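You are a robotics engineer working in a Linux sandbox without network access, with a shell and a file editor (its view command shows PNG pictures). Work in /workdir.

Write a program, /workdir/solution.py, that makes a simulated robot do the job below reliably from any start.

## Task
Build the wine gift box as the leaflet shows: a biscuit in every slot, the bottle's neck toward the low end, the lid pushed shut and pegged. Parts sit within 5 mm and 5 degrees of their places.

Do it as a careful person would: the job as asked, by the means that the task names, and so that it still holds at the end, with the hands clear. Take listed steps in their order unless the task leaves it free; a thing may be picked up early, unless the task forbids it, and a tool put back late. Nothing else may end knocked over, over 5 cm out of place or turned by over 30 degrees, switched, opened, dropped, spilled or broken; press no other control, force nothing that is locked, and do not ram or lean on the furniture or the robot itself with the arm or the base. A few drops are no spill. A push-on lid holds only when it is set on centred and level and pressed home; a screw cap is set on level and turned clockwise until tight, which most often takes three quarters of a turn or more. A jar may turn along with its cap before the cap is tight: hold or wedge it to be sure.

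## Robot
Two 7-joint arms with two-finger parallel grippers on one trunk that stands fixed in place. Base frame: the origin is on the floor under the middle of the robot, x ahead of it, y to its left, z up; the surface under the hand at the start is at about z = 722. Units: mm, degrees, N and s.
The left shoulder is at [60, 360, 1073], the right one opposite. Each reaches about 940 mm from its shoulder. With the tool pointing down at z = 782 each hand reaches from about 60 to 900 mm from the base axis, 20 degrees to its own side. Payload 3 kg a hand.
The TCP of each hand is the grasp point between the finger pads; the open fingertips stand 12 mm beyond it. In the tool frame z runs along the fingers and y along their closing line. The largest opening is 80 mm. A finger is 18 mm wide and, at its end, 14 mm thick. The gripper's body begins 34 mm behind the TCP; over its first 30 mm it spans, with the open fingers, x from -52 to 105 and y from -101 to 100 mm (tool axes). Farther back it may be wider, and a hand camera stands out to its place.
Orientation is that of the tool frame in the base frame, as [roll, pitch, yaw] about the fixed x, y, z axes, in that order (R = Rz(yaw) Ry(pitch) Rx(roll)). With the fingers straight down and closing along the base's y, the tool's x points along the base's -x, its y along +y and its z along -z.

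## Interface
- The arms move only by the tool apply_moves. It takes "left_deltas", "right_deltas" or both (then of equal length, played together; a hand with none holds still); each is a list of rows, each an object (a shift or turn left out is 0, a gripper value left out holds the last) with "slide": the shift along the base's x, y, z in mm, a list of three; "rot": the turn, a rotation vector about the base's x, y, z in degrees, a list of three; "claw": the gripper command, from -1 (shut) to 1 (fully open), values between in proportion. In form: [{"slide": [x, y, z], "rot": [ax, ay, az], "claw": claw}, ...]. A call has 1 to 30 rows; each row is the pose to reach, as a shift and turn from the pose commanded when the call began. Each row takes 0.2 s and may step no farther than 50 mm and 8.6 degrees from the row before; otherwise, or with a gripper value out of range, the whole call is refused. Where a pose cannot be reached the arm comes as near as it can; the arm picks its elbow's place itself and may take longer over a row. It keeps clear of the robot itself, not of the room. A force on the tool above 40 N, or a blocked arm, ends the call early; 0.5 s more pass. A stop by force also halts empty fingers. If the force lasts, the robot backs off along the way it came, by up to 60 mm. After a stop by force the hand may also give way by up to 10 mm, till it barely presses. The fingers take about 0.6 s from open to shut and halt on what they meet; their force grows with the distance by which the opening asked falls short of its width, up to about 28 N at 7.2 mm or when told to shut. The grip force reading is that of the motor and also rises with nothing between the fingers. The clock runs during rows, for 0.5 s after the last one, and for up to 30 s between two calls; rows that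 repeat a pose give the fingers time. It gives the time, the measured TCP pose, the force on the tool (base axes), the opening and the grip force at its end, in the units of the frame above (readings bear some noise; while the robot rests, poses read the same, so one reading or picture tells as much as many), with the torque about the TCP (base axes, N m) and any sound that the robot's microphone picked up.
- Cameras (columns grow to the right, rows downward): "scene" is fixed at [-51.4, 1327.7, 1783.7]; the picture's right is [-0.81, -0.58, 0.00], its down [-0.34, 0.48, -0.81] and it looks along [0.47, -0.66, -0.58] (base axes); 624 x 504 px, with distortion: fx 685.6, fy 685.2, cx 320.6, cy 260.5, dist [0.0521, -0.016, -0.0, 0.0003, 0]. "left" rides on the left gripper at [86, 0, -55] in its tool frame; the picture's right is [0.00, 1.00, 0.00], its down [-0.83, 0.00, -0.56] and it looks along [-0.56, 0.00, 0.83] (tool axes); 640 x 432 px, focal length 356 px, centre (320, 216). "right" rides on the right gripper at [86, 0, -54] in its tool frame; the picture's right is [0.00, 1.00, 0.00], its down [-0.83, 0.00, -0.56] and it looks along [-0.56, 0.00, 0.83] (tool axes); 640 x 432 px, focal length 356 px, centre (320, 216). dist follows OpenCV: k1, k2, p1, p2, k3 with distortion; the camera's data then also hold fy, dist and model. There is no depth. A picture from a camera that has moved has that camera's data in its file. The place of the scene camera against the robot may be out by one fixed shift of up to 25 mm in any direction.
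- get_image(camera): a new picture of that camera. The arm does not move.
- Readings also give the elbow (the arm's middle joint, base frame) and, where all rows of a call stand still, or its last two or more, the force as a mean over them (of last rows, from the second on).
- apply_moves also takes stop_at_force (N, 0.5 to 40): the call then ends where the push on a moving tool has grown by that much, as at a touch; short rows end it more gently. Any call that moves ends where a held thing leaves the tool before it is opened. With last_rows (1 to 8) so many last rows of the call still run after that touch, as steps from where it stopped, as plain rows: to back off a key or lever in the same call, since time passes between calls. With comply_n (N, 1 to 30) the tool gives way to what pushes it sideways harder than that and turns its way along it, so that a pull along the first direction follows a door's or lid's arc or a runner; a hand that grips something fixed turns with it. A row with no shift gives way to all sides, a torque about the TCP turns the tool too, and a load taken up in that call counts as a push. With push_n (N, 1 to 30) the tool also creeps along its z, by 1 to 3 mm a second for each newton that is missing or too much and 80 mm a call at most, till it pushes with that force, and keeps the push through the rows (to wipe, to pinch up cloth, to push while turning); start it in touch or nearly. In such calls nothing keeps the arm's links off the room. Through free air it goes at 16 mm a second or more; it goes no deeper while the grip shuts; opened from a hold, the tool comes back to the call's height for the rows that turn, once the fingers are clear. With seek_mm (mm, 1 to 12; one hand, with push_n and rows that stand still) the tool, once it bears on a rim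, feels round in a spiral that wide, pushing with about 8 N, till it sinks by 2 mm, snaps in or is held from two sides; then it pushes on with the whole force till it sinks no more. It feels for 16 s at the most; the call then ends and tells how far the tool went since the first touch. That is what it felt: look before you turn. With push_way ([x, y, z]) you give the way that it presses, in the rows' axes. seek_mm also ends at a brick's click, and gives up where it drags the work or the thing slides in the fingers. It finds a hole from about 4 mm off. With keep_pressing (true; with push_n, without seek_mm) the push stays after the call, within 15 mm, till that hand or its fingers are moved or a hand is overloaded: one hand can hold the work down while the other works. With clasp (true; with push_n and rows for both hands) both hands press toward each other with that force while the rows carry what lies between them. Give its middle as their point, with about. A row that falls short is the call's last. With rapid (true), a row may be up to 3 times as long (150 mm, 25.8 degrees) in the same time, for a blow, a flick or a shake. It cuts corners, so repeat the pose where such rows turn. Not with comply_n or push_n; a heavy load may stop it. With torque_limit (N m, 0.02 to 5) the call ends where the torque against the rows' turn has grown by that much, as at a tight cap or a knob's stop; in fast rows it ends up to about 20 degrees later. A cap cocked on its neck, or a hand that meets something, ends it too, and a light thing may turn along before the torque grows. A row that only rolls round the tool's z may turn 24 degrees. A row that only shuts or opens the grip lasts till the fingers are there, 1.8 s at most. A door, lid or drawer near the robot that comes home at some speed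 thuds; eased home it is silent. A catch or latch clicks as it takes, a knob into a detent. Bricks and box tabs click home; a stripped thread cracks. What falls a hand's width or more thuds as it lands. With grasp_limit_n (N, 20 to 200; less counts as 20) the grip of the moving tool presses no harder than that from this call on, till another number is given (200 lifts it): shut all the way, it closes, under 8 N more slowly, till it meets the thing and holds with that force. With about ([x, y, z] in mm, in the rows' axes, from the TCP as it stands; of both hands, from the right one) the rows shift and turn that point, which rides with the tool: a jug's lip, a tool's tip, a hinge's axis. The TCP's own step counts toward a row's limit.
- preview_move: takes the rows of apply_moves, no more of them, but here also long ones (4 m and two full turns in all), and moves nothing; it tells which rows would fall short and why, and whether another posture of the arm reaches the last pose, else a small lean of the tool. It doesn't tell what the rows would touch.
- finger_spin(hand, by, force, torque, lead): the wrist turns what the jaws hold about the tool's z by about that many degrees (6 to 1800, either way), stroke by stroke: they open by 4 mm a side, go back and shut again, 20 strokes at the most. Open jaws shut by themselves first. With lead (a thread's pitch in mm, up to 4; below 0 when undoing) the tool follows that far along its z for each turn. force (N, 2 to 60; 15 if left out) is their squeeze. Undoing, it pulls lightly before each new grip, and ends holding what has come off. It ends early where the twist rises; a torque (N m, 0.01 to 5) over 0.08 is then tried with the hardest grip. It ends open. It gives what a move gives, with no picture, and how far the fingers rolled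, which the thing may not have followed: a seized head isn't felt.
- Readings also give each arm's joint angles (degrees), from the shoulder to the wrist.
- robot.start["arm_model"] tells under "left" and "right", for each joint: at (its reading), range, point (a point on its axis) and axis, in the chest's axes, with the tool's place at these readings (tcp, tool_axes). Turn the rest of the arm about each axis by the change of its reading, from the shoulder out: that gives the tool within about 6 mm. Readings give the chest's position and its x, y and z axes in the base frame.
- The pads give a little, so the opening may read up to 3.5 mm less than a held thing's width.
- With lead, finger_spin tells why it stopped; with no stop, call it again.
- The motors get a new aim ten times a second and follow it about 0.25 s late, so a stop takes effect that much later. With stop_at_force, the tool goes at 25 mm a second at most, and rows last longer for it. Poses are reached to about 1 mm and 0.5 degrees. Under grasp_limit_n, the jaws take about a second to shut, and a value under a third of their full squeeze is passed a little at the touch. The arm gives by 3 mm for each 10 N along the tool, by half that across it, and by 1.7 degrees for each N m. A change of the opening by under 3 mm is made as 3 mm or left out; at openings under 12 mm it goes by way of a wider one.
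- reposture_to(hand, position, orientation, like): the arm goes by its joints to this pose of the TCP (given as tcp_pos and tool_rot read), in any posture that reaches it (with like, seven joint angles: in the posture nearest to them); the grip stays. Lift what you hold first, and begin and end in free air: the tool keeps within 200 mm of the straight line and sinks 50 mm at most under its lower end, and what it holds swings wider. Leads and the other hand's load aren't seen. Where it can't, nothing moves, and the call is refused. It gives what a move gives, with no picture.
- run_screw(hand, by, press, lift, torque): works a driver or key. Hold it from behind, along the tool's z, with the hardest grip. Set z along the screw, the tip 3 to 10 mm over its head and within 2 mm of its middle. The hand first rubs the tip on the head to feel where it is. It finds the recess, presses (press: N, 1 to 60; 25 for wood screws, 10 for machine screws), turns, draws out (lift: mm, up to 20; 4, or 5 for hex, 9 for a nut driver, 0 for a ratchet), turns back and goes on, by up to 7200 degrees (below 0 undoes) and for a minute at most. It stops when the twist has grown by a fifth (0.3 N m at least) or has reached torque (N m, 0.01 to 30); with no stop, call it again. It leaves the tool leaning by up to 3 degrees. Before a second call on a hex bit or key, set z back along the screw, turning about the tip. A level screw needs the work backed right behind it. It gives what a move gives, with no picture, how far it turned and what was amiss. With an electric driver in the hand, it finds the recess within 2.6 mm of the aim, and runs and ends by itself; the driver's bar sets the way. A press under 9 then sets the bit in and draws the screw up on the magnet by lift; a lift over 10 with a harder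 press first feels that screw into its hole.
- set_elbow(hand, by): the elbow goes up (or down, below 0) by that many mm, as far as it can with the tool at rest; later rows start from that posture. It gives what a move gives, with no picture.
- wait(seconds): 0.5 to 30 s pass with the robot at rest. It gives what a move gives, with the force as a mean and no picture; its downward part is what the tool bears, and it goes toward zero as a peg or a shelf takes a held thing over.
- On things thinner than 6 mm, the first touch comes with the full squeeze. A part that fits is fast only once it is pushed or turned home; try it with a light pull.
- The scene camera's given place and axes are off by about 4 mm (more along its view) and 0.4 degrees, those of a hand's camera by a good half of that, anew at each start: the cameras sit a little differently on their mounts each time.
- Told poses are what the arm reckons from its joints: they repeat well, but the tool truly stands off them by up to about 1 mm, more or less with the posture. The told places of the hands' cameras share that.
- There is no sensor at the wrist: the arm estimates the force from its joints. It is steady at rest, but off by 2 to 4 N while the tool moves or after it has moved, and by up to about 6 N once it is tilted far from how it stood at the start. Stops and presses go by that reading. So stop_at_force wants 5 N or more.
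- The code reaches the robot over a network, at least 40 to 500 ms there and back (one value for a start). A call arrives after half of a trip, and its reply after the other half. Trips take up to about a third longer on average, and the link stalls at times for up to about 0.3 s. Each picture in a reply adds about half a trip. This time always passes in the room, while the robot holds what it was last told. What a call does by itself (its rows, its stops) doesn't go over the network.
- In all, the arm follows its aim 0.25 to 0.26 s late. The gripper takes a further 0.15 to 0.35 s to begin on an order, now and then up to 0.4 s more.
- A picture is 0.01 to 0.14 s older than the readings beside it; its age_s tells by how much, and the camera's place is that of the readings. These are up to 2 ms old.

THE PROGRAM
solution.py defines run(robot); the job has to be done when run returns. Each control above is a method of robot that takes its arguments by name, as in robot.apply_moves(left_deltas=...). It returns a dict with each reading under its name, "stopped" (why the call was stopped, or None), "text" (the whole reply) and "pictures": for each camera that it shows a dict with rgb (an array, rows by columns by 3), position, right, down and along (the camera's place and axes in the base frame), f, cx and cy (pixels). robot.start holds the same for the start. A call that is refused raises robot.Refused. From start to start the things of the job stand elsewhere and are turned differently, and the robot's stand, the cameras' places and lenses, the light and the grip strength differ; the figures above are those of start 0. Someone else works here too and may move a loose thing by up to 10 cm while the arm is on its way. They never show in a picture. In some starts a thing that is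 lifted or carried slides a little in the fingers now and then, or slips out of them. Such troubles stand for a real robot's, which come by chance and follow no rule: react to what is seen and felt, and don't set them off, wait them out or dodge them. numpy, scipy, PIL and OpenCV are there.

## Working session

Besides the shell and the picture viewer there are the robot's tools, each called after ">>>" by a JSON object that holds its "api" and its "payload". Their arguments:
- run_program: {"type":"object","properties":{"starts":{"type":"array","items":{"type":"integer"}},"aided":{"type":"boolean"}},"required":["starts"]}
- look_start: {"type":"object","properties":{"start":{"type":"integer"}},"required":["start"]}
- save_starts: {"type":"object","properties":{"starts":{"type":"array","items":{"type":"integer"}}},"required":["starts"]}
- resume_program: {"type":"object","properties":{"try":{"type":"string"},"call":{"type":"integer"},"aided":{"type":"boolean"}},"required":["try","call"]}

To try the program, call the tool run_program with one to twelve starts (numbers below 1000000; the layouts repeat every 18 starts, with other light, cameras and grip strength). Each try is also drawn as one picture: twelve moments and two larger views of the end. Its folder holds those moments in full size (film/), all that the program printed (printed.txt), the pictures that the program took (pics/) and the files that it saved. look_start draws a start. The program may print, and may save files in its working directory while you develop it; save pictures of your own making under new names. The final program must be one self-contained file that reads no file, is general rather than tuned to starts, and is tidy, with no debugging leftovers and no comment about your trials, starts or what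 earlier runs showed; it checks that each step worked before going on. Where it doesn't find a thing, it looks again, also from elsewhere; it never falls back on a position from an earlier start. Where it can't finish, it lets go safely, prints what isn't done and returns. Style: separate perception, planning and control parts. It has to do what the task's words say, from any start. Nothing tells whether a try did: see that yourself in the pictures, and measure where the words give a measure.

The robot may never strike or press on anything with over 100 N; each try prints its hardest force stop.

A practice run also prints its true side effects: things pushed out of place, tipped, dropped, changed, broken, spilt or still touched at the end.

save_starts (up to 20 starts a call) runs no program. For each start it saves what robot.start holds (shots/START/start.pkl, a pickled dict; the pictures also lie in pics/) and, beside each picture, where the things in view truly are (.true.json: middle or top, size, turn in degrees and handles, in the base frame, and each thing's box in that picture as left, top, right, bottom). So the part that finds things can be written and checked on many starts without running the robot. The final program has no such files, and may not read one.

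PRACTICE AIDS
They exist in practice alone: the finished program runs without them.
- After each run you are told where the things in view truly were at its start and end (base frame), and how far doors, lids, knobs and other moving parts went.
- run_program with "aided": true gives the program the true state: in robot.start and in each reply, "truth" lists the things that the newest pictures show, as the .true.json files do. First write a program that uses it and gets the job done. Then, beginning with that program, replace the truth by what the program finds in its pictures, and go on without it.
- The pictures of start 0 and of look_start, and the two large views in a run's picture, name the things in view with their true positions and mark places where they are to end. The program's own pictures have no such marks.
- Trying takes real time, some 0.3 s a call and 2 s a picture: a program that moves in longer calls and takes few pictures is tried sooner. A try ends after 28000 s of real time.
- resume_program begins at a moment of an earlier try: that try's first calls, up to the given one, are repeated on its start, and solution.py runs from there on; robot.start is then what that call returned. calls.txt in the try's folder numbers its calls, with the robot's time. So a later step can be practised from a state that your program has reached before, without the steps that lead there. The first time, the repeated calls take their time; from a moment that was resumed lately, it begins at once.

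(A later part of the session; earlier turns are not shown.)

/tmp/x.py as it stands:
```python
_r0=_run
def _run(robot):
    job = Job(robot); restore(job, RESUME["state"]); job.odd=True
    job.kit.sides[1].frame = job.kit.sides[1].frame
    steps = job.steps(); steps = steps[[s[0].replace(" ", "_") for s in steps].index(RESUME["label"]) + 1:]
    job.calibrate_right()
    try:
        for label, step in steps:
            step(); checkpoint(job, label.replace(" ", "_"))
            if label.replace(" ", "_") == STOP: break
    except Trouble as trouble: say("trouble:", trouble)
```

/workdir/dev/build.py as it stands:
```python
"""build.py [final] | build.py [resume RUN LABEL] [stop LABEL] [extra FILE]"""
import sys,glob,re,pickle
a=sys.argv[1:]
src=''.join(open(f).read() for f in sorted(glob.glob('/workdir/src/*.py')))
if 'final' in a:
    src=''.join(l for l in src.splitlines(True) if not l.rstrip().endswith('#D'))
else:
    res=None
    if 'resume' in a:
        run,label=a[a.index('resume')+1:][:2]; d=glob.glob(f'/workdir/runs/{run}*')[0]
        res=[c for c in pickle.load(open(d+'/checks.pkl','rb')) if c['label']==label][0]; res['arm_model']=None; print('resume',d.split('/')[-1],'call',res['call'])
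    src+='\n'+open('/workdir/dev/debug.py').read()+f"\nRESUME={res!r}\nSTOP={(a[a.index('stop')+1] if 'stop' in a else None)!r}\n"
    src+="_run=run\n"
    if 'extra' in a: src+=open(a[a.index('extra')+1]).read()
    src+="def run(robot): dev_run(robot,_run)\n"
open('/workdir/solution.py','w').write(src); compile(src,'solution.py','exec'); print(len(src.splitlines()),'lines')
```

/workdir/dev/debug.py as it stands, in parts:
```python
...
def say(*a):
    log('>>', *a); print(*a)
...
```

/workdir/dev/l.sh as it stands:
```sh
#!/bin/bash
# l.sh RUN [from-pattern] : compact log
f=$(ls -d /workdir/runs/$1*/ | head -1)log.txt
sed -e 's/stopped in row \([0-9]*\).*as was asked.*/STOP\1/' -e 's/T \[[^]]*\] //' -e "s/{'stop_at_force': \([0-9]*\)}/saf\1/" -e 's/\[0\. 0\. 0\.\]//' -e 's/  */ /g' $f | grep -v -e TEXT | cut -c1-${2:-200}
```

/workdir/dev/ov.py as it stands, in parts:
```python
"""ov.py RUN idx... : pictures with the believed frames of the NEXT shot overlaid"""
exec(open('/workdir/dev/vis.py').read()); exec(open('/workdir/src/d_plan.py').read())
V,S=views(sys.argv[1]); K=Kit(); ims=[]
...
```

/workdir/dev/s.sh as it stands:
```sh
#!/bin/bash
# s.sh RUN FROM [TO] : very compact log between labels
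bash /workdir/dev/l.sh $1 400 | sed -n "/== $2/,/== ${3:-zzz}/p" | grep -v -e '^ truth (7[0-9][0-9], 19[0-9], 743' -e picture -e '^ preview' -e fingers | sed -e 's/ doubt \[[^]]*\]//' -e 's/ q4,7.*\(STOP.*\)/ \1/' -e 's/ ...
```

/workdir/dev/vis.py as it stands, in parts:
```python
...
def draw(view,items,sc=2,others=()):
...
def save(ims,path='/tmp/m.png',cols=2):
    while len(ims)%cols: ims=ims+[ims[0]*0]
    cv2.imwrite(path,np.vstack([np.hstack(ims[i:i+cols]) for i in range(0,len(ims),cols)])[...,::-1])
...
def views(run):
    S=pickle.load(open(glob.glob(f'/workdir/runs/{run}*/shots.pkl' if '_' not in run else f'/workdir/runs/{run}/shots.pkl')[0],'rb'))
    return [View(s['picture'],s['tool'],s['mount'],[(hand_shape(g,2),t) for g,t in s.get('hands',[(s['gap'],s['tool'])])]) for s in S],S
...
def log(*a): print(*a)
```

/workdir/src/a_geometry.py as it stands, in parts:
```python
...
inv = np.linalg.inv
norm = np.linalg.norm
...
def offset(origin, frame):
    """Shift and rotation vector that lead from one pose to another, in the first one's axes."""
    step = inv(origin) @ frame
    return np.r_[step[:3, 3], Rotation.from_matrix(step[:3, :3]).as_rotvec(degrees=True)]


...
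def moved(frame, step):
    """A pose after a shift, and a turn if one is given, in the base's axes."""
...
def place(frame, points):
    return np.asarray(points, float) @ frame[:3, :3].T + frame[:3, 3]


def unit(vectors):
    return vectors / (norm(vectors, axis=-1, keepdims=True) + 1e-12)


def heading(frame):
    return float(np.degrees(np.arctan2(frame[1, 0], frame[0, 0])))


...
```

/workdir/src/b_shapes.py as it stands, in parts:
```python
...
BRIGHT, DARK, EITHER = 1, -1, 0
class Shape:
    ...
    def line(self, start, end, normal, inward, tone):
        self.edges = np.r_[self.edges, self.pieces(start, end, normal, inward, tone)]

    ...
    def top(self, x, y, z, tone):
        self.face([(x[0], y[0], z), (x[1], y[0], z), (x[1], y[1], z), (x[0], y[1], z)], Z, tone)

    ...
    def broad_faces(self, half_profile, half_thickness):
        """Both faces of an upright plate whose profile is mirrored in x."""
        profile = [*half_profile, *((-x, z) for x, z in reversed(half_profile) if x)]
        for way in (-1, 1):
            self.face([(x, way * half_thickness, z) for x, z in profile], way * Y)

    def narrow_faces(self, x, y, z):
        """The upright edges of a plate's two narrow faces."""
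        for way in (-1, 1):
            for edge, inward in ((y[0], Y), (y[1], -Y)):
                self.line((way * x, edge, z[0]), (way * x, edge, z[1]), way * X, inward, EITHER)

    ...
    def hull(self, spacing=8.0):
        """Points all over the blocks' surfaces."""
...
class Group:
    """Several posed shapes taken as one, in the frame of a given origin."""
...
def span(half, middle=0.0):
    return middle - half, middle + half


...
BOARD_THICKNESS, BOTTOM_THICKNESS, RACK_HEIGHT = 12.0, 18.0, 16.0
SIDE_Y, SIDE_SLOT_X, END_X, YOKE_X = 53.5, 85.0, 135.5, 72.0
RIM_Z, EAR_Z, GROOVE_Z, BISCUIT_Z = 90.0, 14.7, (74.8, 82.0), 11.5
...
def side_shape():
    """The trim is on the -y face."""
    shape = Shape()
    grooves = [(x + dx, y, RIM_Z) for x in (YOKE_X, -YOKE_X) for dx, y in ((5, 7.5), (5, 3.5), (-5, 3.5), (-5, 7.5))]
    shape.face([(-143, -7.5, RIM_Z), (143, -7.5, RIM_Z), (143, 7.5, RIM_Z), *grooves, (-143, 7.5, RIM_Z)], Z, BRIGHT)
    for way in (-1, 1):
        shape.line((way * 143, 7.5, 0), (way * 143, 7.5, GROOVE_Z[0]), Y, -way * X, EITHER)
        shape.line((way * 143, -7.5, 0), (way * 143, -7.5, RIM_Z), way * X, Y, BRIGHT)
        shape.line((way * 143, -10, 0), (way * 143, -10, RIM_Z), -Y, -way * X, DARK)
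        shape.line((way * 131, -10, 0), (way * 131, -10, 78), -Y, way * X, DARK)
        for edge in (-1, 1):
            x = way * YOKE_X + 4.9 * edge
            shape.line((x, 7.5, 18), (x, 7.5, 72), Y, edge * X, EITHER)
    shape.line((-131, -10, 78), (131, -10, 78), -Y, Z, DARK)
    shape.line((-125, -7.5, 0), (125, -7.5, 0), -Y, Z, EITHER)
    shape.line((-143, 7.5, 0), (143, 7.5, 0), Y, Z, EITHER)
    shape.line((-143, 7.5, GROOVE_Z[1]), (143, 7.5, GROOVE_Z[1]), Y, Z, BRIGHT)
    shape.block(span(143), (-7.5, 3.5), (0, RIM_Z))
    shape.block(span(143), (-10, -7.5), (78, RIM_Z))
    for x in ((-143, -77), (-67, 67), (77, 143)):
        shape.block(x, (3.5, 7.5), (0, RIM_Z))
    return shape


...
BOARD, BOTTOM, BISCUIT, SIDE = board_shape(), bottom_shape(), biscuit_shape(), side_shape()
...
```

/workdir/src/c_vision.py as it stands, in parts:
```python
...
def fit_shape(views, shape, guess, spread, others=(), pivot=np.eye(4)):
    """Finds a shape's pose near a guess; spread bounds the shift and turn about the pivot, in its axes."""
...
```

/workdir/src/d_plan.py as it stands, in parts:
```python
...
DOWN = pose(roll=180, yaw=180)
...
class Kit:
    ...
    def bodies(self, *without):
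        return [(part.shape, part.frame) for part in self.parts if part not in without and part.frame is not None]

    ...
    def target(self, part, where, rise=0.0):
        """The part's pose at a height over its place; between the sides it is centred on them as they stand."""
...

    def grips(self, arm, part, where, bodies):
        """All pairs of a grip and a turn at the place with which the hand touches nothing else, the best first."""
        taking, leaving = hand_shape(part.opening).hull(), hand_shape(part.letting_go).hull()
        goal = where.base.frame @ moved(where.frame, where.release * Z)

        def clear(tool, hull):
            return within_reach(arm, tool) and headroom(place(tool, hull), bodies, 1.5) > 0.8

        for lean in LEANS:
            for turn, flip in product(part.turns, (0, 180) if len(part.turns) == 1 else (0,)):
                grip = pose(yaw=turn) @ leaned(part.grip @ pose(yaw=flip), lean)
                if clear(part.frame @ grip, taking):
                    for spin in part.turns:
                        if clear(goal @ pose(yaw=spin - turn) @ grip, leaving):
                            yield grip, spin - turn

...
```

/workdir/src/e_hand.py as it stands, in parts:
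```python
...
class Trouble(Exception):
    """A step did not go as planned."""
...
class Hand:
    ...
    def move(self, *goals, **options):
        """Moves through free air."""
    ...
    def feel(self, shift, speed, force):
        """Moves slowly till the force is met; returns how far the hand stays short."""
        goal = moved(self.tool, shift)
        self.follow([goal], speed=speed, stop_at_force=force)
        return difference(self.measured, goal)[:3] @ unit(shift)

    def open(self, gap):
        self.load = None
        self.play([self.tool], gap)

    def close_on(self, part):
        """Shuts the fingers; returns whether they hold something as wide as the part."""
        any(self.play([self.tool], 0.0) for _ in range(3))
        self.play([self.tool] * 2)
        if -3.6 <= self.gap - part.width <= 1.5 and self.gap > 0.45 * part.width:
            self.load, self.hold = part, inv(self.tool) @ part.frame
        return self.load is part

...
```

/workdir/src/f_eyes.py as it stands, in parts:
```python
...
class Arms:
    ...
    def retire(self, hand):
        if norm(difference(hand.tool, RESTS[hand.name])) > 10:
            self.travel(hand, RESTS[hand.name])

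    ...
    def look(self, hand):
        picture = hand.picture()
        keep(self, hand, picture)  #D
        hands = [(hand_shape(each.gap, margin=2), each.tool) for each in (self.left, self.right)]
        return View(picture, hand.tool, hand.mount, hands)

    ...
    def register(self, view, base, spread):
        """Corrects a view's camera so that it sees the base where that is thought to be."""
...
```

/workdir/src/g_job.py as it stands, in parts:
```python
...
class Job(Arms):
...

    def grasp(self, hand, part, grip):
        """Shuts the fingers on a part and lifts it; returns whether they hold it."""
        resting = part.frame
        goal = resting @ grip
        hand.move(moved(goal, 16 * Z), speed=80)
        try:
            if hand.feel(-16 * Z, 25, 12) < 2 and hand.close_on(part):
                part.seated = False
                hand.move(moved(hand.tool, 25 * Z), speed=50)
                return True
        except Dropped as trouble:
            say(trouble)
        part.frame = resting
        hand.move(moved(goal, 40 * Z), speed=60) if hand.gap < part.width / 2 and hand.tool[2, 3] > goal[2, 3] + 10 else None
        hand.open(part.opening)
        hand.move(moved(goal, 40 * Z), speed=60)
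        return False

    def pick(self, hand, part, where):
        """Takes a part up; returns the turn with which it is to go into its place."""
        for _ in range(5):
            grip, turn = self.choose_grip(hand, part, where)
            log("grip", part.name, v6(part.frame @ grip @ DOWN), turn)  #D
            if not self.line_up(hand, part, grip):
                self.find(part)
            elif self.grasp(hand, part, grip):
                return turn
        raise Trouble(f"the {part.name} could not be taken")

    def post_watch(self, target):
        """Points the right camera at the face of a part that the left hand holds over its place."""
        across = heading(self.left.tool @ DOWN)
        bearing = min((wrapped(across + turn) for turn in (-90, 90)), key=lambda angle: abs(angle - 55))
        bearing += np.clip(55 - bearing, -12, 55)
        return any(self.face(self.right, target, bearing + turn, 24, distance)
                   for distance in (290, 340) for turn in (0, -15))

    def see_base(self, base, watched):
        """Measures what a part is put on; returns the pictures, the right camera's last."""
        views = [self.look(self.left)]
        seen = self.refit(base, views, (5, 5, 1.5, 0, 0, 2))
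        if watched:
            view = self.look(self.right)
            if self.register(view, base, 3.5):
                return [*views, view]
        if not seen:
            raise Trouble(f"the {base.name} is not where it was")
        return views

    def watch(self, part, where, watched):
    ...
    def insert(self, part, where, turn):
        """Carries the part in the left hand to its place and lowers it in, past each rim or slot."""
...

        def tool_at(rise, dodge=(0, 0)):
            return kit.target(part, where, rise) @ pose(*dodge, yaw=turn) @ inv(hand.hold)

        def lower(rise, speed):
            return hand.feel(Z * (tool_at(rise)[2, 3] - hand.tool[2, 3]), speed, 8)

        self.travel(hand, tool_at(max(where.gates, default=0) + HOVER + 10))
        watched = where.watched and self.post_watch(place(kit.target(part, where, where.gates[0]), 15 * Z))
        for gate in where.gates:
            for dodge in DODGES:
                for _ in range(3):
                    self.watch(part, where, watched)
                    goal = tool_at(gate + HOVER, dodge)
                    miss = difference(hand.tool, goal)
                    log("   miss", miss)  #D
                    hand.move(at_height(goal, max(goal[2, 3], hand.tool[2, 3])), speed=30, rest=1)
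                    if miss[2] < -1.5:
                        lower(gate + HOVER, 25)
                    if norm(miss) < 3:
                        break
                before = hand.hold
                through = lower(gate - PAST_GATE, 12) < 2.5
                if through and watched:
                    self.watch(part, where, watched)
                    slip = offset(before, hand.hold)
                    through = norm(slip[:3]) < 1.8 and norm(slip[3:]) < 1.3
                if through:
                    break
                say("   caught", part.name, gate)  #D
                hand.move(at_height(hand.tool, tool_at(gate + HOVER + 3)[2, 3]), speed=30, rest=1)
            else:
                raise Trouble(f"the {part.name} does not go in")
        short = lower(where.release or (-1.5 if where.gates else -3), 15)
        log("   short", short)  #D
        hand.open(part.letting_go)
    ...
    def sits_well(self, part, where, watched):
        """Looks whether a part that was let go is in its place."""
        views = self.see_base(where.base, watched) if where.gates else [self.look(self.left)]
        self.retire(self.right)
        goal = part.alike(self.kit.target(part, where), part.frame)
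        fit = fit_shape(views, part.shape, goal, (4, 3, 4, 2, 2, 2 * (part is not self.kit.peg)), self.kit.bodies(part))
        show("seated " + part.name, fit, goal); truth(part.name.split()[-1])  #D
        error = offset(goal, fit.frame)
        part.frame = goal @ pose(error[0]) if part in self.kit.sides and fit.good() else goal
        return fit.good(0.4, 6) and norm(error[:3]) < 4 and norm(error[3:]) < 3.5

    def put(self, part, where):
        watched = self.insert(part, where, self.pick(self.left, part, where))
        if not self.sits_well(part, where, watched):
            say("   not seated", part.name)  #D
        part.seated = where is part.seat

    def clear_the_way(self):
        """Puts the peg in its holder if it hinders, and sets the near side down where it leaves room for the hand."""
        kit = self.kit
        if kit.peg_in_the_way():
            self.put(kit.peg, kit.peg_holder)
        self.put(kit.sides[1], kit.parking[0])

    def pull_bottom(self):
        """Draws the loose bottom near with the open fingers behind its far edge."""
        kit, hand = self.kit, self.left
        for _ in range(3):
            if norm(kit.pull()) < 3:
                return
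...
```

View /tmp/m.png

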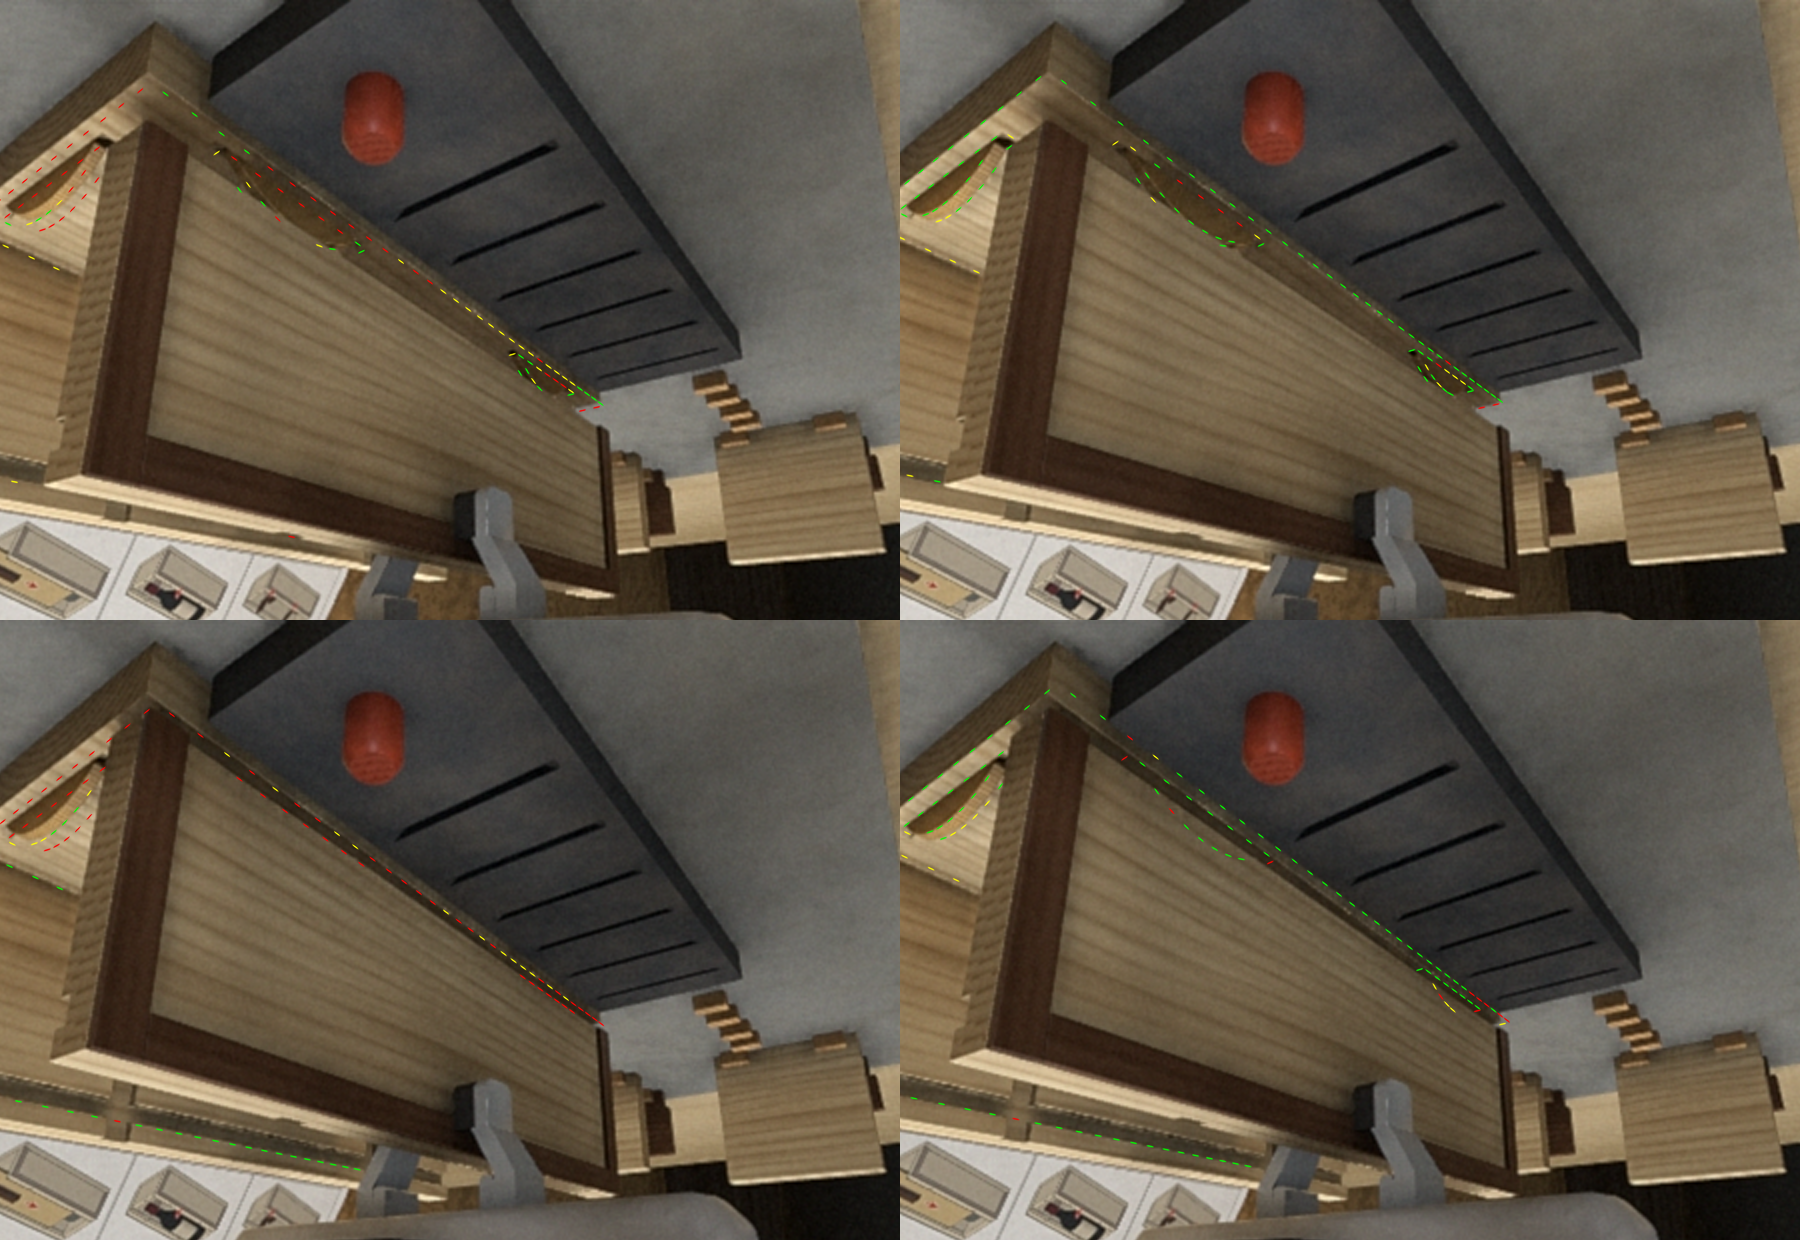

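```bash
cd /workdir && python3 - <<'E'
def sub(f,a,b,n=1):
    s=open(f).read(); assert s.count(a)>=1,(f,a); open(f,'w').write(s.replace(a,b,n))
b='src/b_shapes.py'
sub(b,'''    for way in (-1, 1):
        shape.top(span(2.25, way * END_X), span(31.5), 0, DARK)
''','''    shape.narrow_faces(143, span(61), (-BOTTOM_THICKNESS, 0))
    for way in (-1, 1):
        shape.line((way * 143, -61, -BOTTOM_THICKNESS), (way * 143, 61, -BOTTOM_THICKNESS), way * X, Z, EITHER)
        shape.top(span(2.25, way * END_X), span(31.5), 0, DARK)
''')
g='src/g_job.py'
sub(g,'''            view = self.look(self.right)
            if self.register(view, base, 3.5):
                return [*views, view]
''','''            view = self.look(self.right)
            if self.sight is not None:
                view.mount = inv(view.tool) @ base.frame @ self.sight
            if (self.sight is not None and self.register(view, base, 1.2)) or self.register(view, base, 3.5):
                self.sight = inv(base.frame) @ view.camera
                return [*views, view]
''')
sub(g,'''        across = heading(self.left.tool @ DOWN)
''','''        self.sight = None
        across = heading(self.left.tool @ DOWN)
''')
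sub(g,'''                before = hand.hold
''','')
sub(g,'''                    slip = offset(before, hand.hold)
                    through = norm(slip[:3]) < 1.8 and norm(slip[3:]) < 1.3
''','''                    log("   height", kit.height(part, where) - gate)  #D
                    through = kit.height(part, where) < gate - 2
''')
sub(g,'''self.post_watch(place(kit.target(part, where, where.gates[0]), 15 * Z))''','''self.post_watch(kit.target(part, where, where.gates[0] / 2 + 10)[:3, 3])''')
sub('src/d_plan.py','''    def grips(self''','''    def height(self, part, where):
        """How high over its place the part is, taken at the higher end of its foot."""
        reach = min(part.shape.hull()[:, 0].max(), SIDE_SLOT_X)
        return place(inv(self.target(part, where)) @ part.frame, [reach * X, -reach * X])[:, 2].max()

    def grips(self''')
E
cat > /tmp/t.py <<'E'
exec(open('/workdir/dev/vis.py').read()); exec(open('/workdir/src/d_plan.py').read())
V,S=views('016_start2'); K=Kit(); ims=[]
for i in (13,15,17,19):
    fr=S[i]['frames']; v=V[i]
    mem=[p for p in K.parts if p.name in ('bottom','far side') or 'bisc' in p.name]
    G=Group([(p.shape,fr[p.name]) for p in mem],fr['bottom']); oth=[(p.shape,fr[p.name]) for p in K.parts if p not in mem]
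    for sp in (3.5,):
        f=fit_shape([v],G,fr['bottom'],(sp,sp,sp,.6,.6,.6),oth); print(offset(fr['bottom'],f.frame),f.doubt,f.matched,f.visible)
E
python3 /tmp/t.py; python3 dev/build.py resume 013_start2 biscuit_6 extra /tmp/x.py
```

```text
[ 2.19 -0.72 -0.39  0.08  0.06 -0.13] [0.14 0.38 0.29 0.17 0.09 0.08] 133.4083982720208 164
[ 2.01 -1.08 -1.19  0.08  0.1  -0.21] [0.13 0.42 0.3  0.17 0.1  0.1 ] 119.84384837320695 157
[ 3.51 -5.24  0.22  0.26  0.22 -0.07] [0.14 0.53 0.32 0.22 0.09 0.11] 123.30660211699214 165
[ 2.56 -1.23  0.06  0.22  0.03 -0.08] [0.16 0.55 0.26 0.21 0.07 0.11] 113.74655610771083 151
resume 013_start2 call 200
1508 lines
```

>>> {"api": "resume_program", "payload": {"try": "013_start2", "call": 200, "aided": true}}

```text
start 2: the program ran to its end; ended at 399 s after 78 calls; force stops 0; side effects: none; picture: runs/017_start2/film.png
truly, at the start (base frame, mm): beech biscuit middle [675.0, 305.0, 749.0], turned 0.0 degrees; beech biscuit middle [675.0, 271.0, 749.0], turned 0.0 degrees; beech biscuit middle [675.0, 237.0, 749.0], turned 0.0 degrees; beech biscuit middle [675.0, 203.0, 749.0], turned 0.0 degrees; beech biscuit middle [675.0, 169.0, 749.0], turned 0.0 degrees; beech biscuit middle [675.0, 135.0, 749.0], turned 0.0 degrees; trimmed box side middle [725.0, 384.0, 779.0], turned 0.0 degrees; trimmed box side middle [725.0, 439.0, 779.0], turned 0.0 degrees; tall box end middle [650.0, 498.0, 779.0], turned 0.0 degrees; low box end middle [800.0, 498.0, 771.0], turned 0.0 degrees; walnut body yoke middle [650.0, 555.0, 754.0], turned 0.0 degrees; walnut neck yoke middle [800.0, 555.0, 761.0], turned 0.0 degrees; small wine bottle middle [725.0, -25.0, 769.0], turned 0.0 degrees; thin pine lid middle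 [725.0, -145.0, 759.0], turned 0.0 degrees; red lid peg middle [883.0, 151.0, 750.0], turned 0.0 degrees
truly, at the end (base frame, mm): beech biscuit middle [776.0, 327.0, 751.0], turned 0.0 degrees; beech biscuit middle [776.0, 56.0, 751.0], turned 0.0 degrees; trimmed box side middle [721.0, 192.0, 797.0], turned -90.0 degrees; trimmed box side middle [831.0, 192.0, 797.0], turned 90.0 degrees; tall box end middle [650.0, 498.0, 779.0], turned 1.0 degrees; low box end middle [800.0, 498.0, 771.0], turned 0.0 degrees; walnut body yoke middle [650.0, 555.0, 754.0], turned 0.0 degrees; walnut neck yoke middle [800.0, 555.0, 761.0], turned 0.0 degrees; small wine bottle middle [725.0, -25.0, 769.0], turned 0.0 degrees; thin pine lid middle [725.0, -145.0, 759.0], turned 0.0 degrees; gift box parts board middle [725.0, 190.0, 743.0], turned -90.0 degrees; slotted box bottom middle [776.0, 192.0, 743.0], turned -90.0 degrees
   caught near side 11.5
   not seated near side
trouble: the tall end slipped out of the fingers
real 115 calls 278 pictures 23
```

```bash
cd /workdir && bash dev/s.sh 017_start2 far_side | sed -n '13,100p' | grep -v -e 'r n' | cut -c1-130
```

```text
#243 l n5 [0 0 25.] -> [682.6 668. 825.4] [-180 0.2 179.7] F [-0.6 -1.9 -4.3] gap 17.9 34.5
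#244 l n30 [39.6 -474.86 51.92] [0 0 -89.9] -> [722.7 192.4 877.7] [-179.8 0.2 90.1] F [0.4 -0.5 -0.9] gap 17.9 33.9
#245 l n4 [0 0 -19.96] [0 0 0.] -> [723.3 192.7 857.6] [-179.8 0.2 90.1] F [-0.5 -2.1 -0.9] gap 17.9 34.3
 fit bottom [-0.75 -0.26 -0.55 0 0 -0.37] 54/63
 fit register [0.73 -0.93 1.54 0.13 0.18 0.22] 133/158
 held [2.12 0 -0.68 0 0.31 0 ] [0.1 0 0.09 0 0.06 0 ] 77/118
 truth (723, 193, 824, -90, 0) (832, 193, 797, 90, 0)
 aside 0.24 0.24
 miss [-0.51 -1.01 -11.22 -0.31 0 -0.4 ]
#250 l n2 [-0.51 -1.01 0 ] [-0.31 0 -0.4 ] -> [722.5 192.5 857.4] [-179.9 0.2 89.6] F [0.1 -2.4 -1.6] gap 17.9 34.1
#251 l n5 [0 0 -11.22] saf8 -> [721.9 191.9 846.4] [-179.9 0.2 89.6] F [1.2 -1.8 0.3] gap 17.9 33.3
 fit bottom [0.23 0.51 1.15 0 0 -0.2 ] 47/47
 fit register [-0.11 -0.14 0.03 0.08 0.03 0.06] 106/140
 held [0.04 0 -1. 0 0.24 0 ] [0.1 0 0.08 0 0.06 0 ] 80/118
 truth (721, 192, 813, -90, 0) (832, 193, 797, 90, 0)
 aside -0.06 0.24
 miss [0.56 -0.1 0.15 -0.24 0 -0.2 ]
#254 l n2 [0.56 -0.1 0.15] [-0.24 0 -0.2 ] -> [723. 191.8 847. ] [179.9 0.6 89.1] F [1. -2.3 -1.2] gap 17.9 34.1
#255 l n7 [0 0 -10.] saf8 -> [723.3 191.2 841.5] [179.9 0.2 89.1] F [0.6 -2.2 1. ] gap 17.9 34.0 STOP7
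>> caught near side 11.5
#256 l n3 [0 0 8.18] -> [723. 191.4 849.1] [179.9 0.4 89.2] F [0.8 -0.3 -1.5] gap 17.9 34.4
 fit bottom [-1.67 -1.45 0.94 0 0 0.29] 46/49
 fit register [-0.04 -0.01 0.13 0 0.04 -0.01] 126/154
 held [1.42 0 0.12 0 0.01 0 ] [0.09 0 0.09 0 0.06 0 ] 77/116
 truth (723, 191, 815, -91, 0) (832, 193, 797, 90, 0)
 aside 0.16 0.28
 miss [-1.59 0 -1.93 -0.01 0 0.29]
#259 l n2 [-1.59 0 0 ] [-0.01 0 0.29] -> [721.4 191.9 849.2] [179.9 0.4 89.6] F [0.8 -0.1 -1.8] gap 17.9 33.7
#260 l n1 [0 0 -1.93] saf8 -> [721.6 191.7 847.5] [179.9 0.4 89.6] F [1. -0.9 -0.2] gap 17.9 34.0
#261 l n7 [0 0 -10.] saf8 -> [721.2 191.7 836.7] [179.8 0.4 89.8] F [0.8 -1.5 -0.6] gap 17.9 34.1
 fit bottom [0.52 0.1 0.19 0 0 -0.31] 39/41
 fit register [-0.01 -0.32 -0.11 0.16 -0.02 -0.07] 96/143
 held [-0.25 0 -0.56 0 0.08 0 ] [0.09 0 0.09 0 0.05 0 ] 85/127
 truth (721, 192, 803, -90, 0) (831, 192, 797, 90, 0)
 aside -0.27 0.22
 height -4.49
#264 l n5 [0 0 -8.37] saf8 -> [722. 191.9 831.1] [-179.8 0.4 89.5] F [-2.4 -1.1 5.2] gap 17.9 34.2
 short 1.72
#265 l n1 [0 0 0.] -0.31 -> [721.9 191.9 831.1] [-179.9 0.4 89.4] F [-1.2 -1.4 2.1] gap 27.7 0.0
#266 l n8 [0 0 50.] -> [721.1 191.9 878.5] [-179.9 0.4 89.5] F [-0.2 -0.8 -2.2] gap 27.7 0.1
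 fit bottom [0.96 0.56 -0.81 0 0 0.1 ] 74/84
 fit register [-0.09 -0.29 -0.11 0.11 -0.04 -0.1 ] 107/140
 fit seated near side [2.72 -4. 0.56 -2.31 -0.31 0.01] 90/158
 truth (721, 192, 797, -90, 0) (831, 192, 797, 90, 0)
>> not seated near side
== near_side at call 269 t=381.5 real 104
grip tall end [651.97 499.51 817.63 0 0 -0.27] 0
#271 l n17 [-69.05 307.38 -26.75] [0.44 0.44 90.14] -0.07 -> [652. 499.2 851.8] [-179.9 0.1 179.5] F [-0.2 -2.1 1.5] gap 36.9 0.0
 fit tall end [-2.32 -0.52 0.34 0 0 0.18] 42/56
 truth (650, 498, 779, 0, 0) (800, 498, 771, 0, 0)
#273 l n2 [-2.32 -0.51 -18.66] [0 0 0.21] -> [649.7 498.3 833.2] [-179.9 0.1 180 ] F [0.6 -1.7 1.1] gap 36.9 0.1
#274 l n6 [0 0 -16.] saf12 -> [650.1 498.7 817. ] [-179.9 0.1 180 ] F [0.2 -0.8 0.6] gap 36.9 0.0
#275 l n1 [0 0 0.] -1.0 -> [650.1 498.7 816.9] [-180 0.1 180 ] F [0.2 -0.7 0.6] gap 14.6 34.0
#276 l n2 [0 0 0.] -> [650.1 498.7 816.9] [-180 0.1 180 ] F [0.1 -0.7 0.5] gap 14.6 34.0
#277 l n5 [0 0 25.] -> [649.7 498.7 841.8] [-179.9 0.1 180 ] F [0.5 -2.6 0.4] gap 14.6 34.5
#278 l n15 [128.51 -169.67 98.2 ] [0 0 -0.52] -> [650.3 499. 938.8] F [0 -1.1 1. ] gap 0.0 26.6stopped in row 5 (left hand): the h
```

```bash
cd /workdir && cat > /tmp/t.py <<'E'
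exec(open('/workdir/dev/vis.py').read()); exec(open('/workdir/src/d_plan.py').read())
V,S=views('017_start2'); K=Kit(); ims=[]
print([(i,s['call'],s['hand'][0]) for i,s in enumerate(S)][10:])
for i in (15,21):
    fr=S[i]['frames']; v=V[i]
    oth=[(p.shape,fr[p.name]) for p in K.parts if p.name!='near side']
    f=fit_shape([v],SIDE,fr['near side'],(4,2,3,.5,1,.5),oth); print(offset(fr['near side'],f.frame),f.doubt,f.matched,f.visible)
    im=draw(v,[(SIDE,f.frame)],sc=3,others=oth)
    ims+=[im[:850,280:1380]]
save(ims)
E
python3 /tmp/t.py
```

```text
[(10, 236, 'l'), (11, 238, 'l'), (12, 248, 'l'), (13, 249, 'r'), (14, 252, 'l'), (15, 253, 'r'), (16, 257, 'l'), (17, 258, 'r'), (18, 262, 'l'), (19, 263, 'r'), (20, 267, 'l'), (21, 268, 'r'), (22, 272, 'l')]
[ 0.69 -0.74  0.79 -0.18  0.31  0.07] [0.31 0.24 0.18 0.18 0.07 0.09] 87.55406434068564 99
[ 1.14  0.76 -0.83  0.12  0.3   0.25] [0.41 0.42 0.21 0.16 0.06 0.12] 99.54233978260908 118
```

View /tmp/m.png

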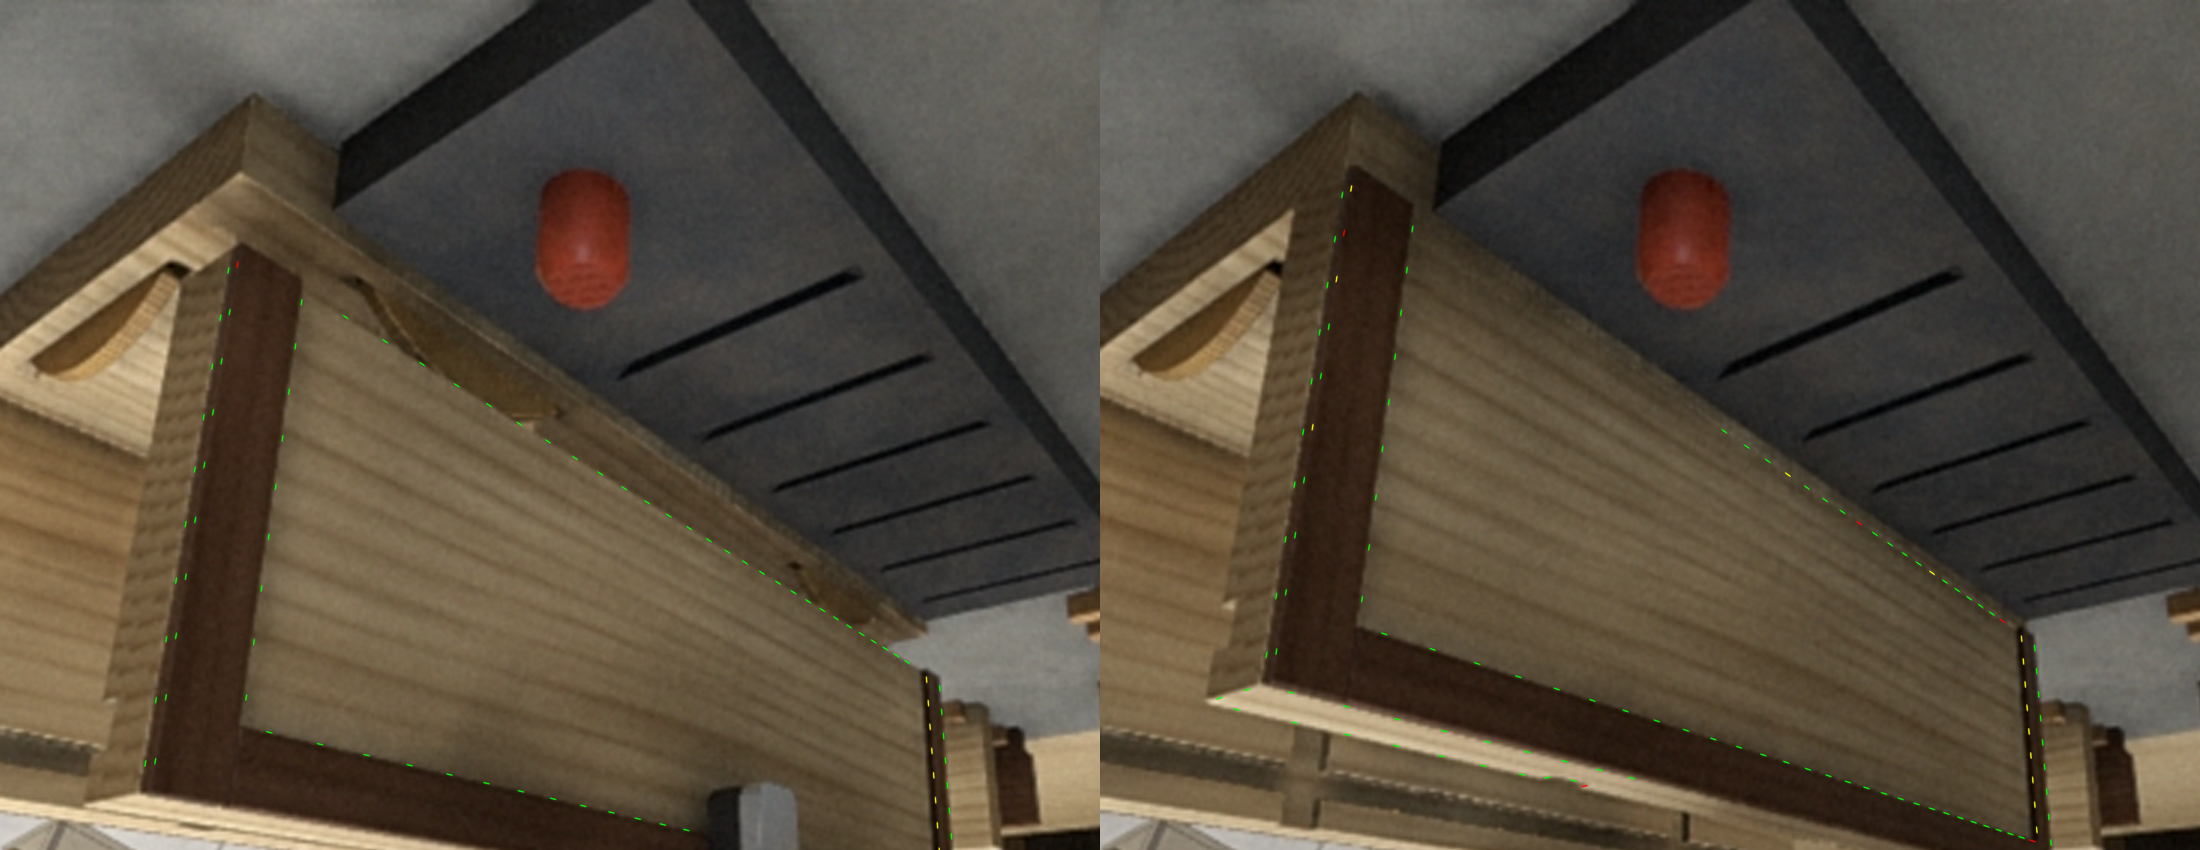

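```bash
cd /workdir && python3 - <<'E'
def sub(f,a,b,n=1):
    s=open(f).read(); assert s.count(a)>=1,(f,a); open(f,'w').write(s.replace(a,b,n))
b='src/b_shapes.py'
sub(b,'''        shape.line((way * 143, -10, 0), (way * 143, -10, RIM_Z), -Y, -way * X, DARK)
        shape.line((way * 131, -10, 0), (way * 131, -10, 78), -Y, way * X, DARK)
''','''        shape.line((way * 143, 7.5, 0), (way * 143, 7.5, GROOVE_Z[0]), unit(way * X - Y), -Y, EITHER)
        shape.line((way * 143, -10, 0), (way * 143, -10, RIM_Z), unit(-way * X - Y / 4), -way * X, DARK)
        for y, facing in ((-10, way), (-7.5, -way)):
            shape.line((way * 131, y, 0), (way * 131, y, 78), unit(facing * X - Y / 4), way * X, DARK)
''')
g='src/g_job.py'
s=open(g).read()
a=s.index('    def grasp(self'); b=s.index('    def pick(self')
s=s[:a]+'''    def grasp(self, hand, part, grip):
        """Shuts the fingers on a part and lifts it; returns whether they hold it."""
        goal = part.frame @ grip
        hand.move(moved(goal, 16 * Z), speed=80)
        if hand.feel(-16 * Z, 25, 12) < 2 and hand.close_on(part):
            part.seated = False
            hand.move(moved(hand.tool, 25 * Z), speed=50)
            return True
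        hand.open(part.opening)
        hand.move(moved(goal, 40 * Z), speed=60)
        return False

'''+s[b:]
a=s.index('    def put(self'); b=s.index('    def clear_the_way(self')
s=s[:a]+'''    def put(self, part, where):
        for _ in range(5):
            resting = part.frame
            try:
                watched = self.insert(part, where, self.pick(self.left, part, where))
            except Dropped as trouble:
                say(trouble)
                part.frame = resting
                self.left.move(moved(self.left.tool, 30 * Z), speed=60)
                self.retire(self.right)
                continue
            if not self.sits_well(part, where, watched):
                say("   not seated", part.name)  #D
            part.seated = where is part.seat
            return
        raise Trouble(f"the {part.name} could not be put in its place")

'''+s[b:]
s=s.replace('''        fit = fit_shape(views, part.shape, goal, (4, 3, 4, 2, 2, 2 * (part is not self.kit.peg)), self.kit.bodies(part))
''','''        spread, others = np.array([4, 3, 4, 2, 2, 2 * (part is not self.kit.peg)]), self.kit.bodies(part)
        near, far = (fit_shape(views, part.shape, goal, share * spread, others) for share in (0.4, 1.5))
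        fit = far if far.matched > 1.1 * near.matched + 2 else near
''')
open(g,'w').write(s)
E
python3 dev/build.py resume 013_start2 biscuit_6 extra /tmp/x.py
```

```text
resume 013_start2 call 200
1517 lines
```

>>> {"api": "resume_program", "payload": {"try": "013_start2", "call": 200, "aided": true}}

```text
start 2: the program ran to its end; ended at 861 s after 375 calls; force stops 0; side effects: none; picture: runs/018_start2/film.png
truly, at the start (base frame, mm): beech biscuit middle [675.0, 305.0, 749.0], turned 0.0 degrees; beech biscuit middle [675.0, 271.0, 749.0], turned 0.0 degrees; beech biscuit middle [675.0, 237.0, 749.0], turned 0.0 degrees; beech biscuit middle [675.0, 203.0, 749.0], turned 0.0 degrees; beech biscuit middle [675.0, 169.0, 749.0], turned 0.0 degrees; beech biscuit middle [675.0, 135.0, 749.0], turned 0.0 degrees; trimmed box side middle [725.0, 384.0, 779.0], turned 0.0 degrees; trimmed box side middle [725.0, 439.0, 779.0], turned 0.0 degrees; tall box end middle [650.0, 498.0, 779.0], turned 0.0 degrees; low box end middle [800.0, 498.0, 771.0], turned 0.0 degrees; walnut body yoke middle [650.0, 555.0, 754.0], turned 0.0 degrees; walnut neck yoke middle [800.0, 555.0, 761.0], turned 0.0 degrees; small wine bottle middle [725.0, -25.0, 769.0], turned 0.0 degrees; thin pine lid middle [725.0, -145.0, 759.0], turned 0.0 degrees; red lid peg middle [883.0, 151.0, 750.0], turned 0.0 degrees
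truly, at the end (base frame, mm): trimmed box side middle [722.0, 193.0, 797.0], turned -90.0 degrees; trimmed box side middle [832.0, 193.0, 797.0], turned 90.0 degrees; tall box end middle [777.0, 328.0, 797.0], turned 0.0 degrees; low box end middle [777.0, 57.0, 789.0], turned 0.0 degrees; thin pine lid middle [777.0, 185.0, 838.0], turned -90.0 degrees; red lid peg middle [777.0, 57.0, 834.0], turned 179.0 degrees; gift box parts board middle [725.0, 190.0, 743.0], turned -90.0 degrees
   caught neck yoke 75.3
   caught neck yoke 75.3
   caught neck yoke 75.3
   caught neck yoke 75.3
   caught neck yoke 75.3
real 665 calls 575 pictures 131
```

```bash
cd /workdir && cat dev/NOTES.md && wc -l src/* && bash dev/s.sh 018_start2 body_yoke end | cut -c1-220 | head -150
```

```text
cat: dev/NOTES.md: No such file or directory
```

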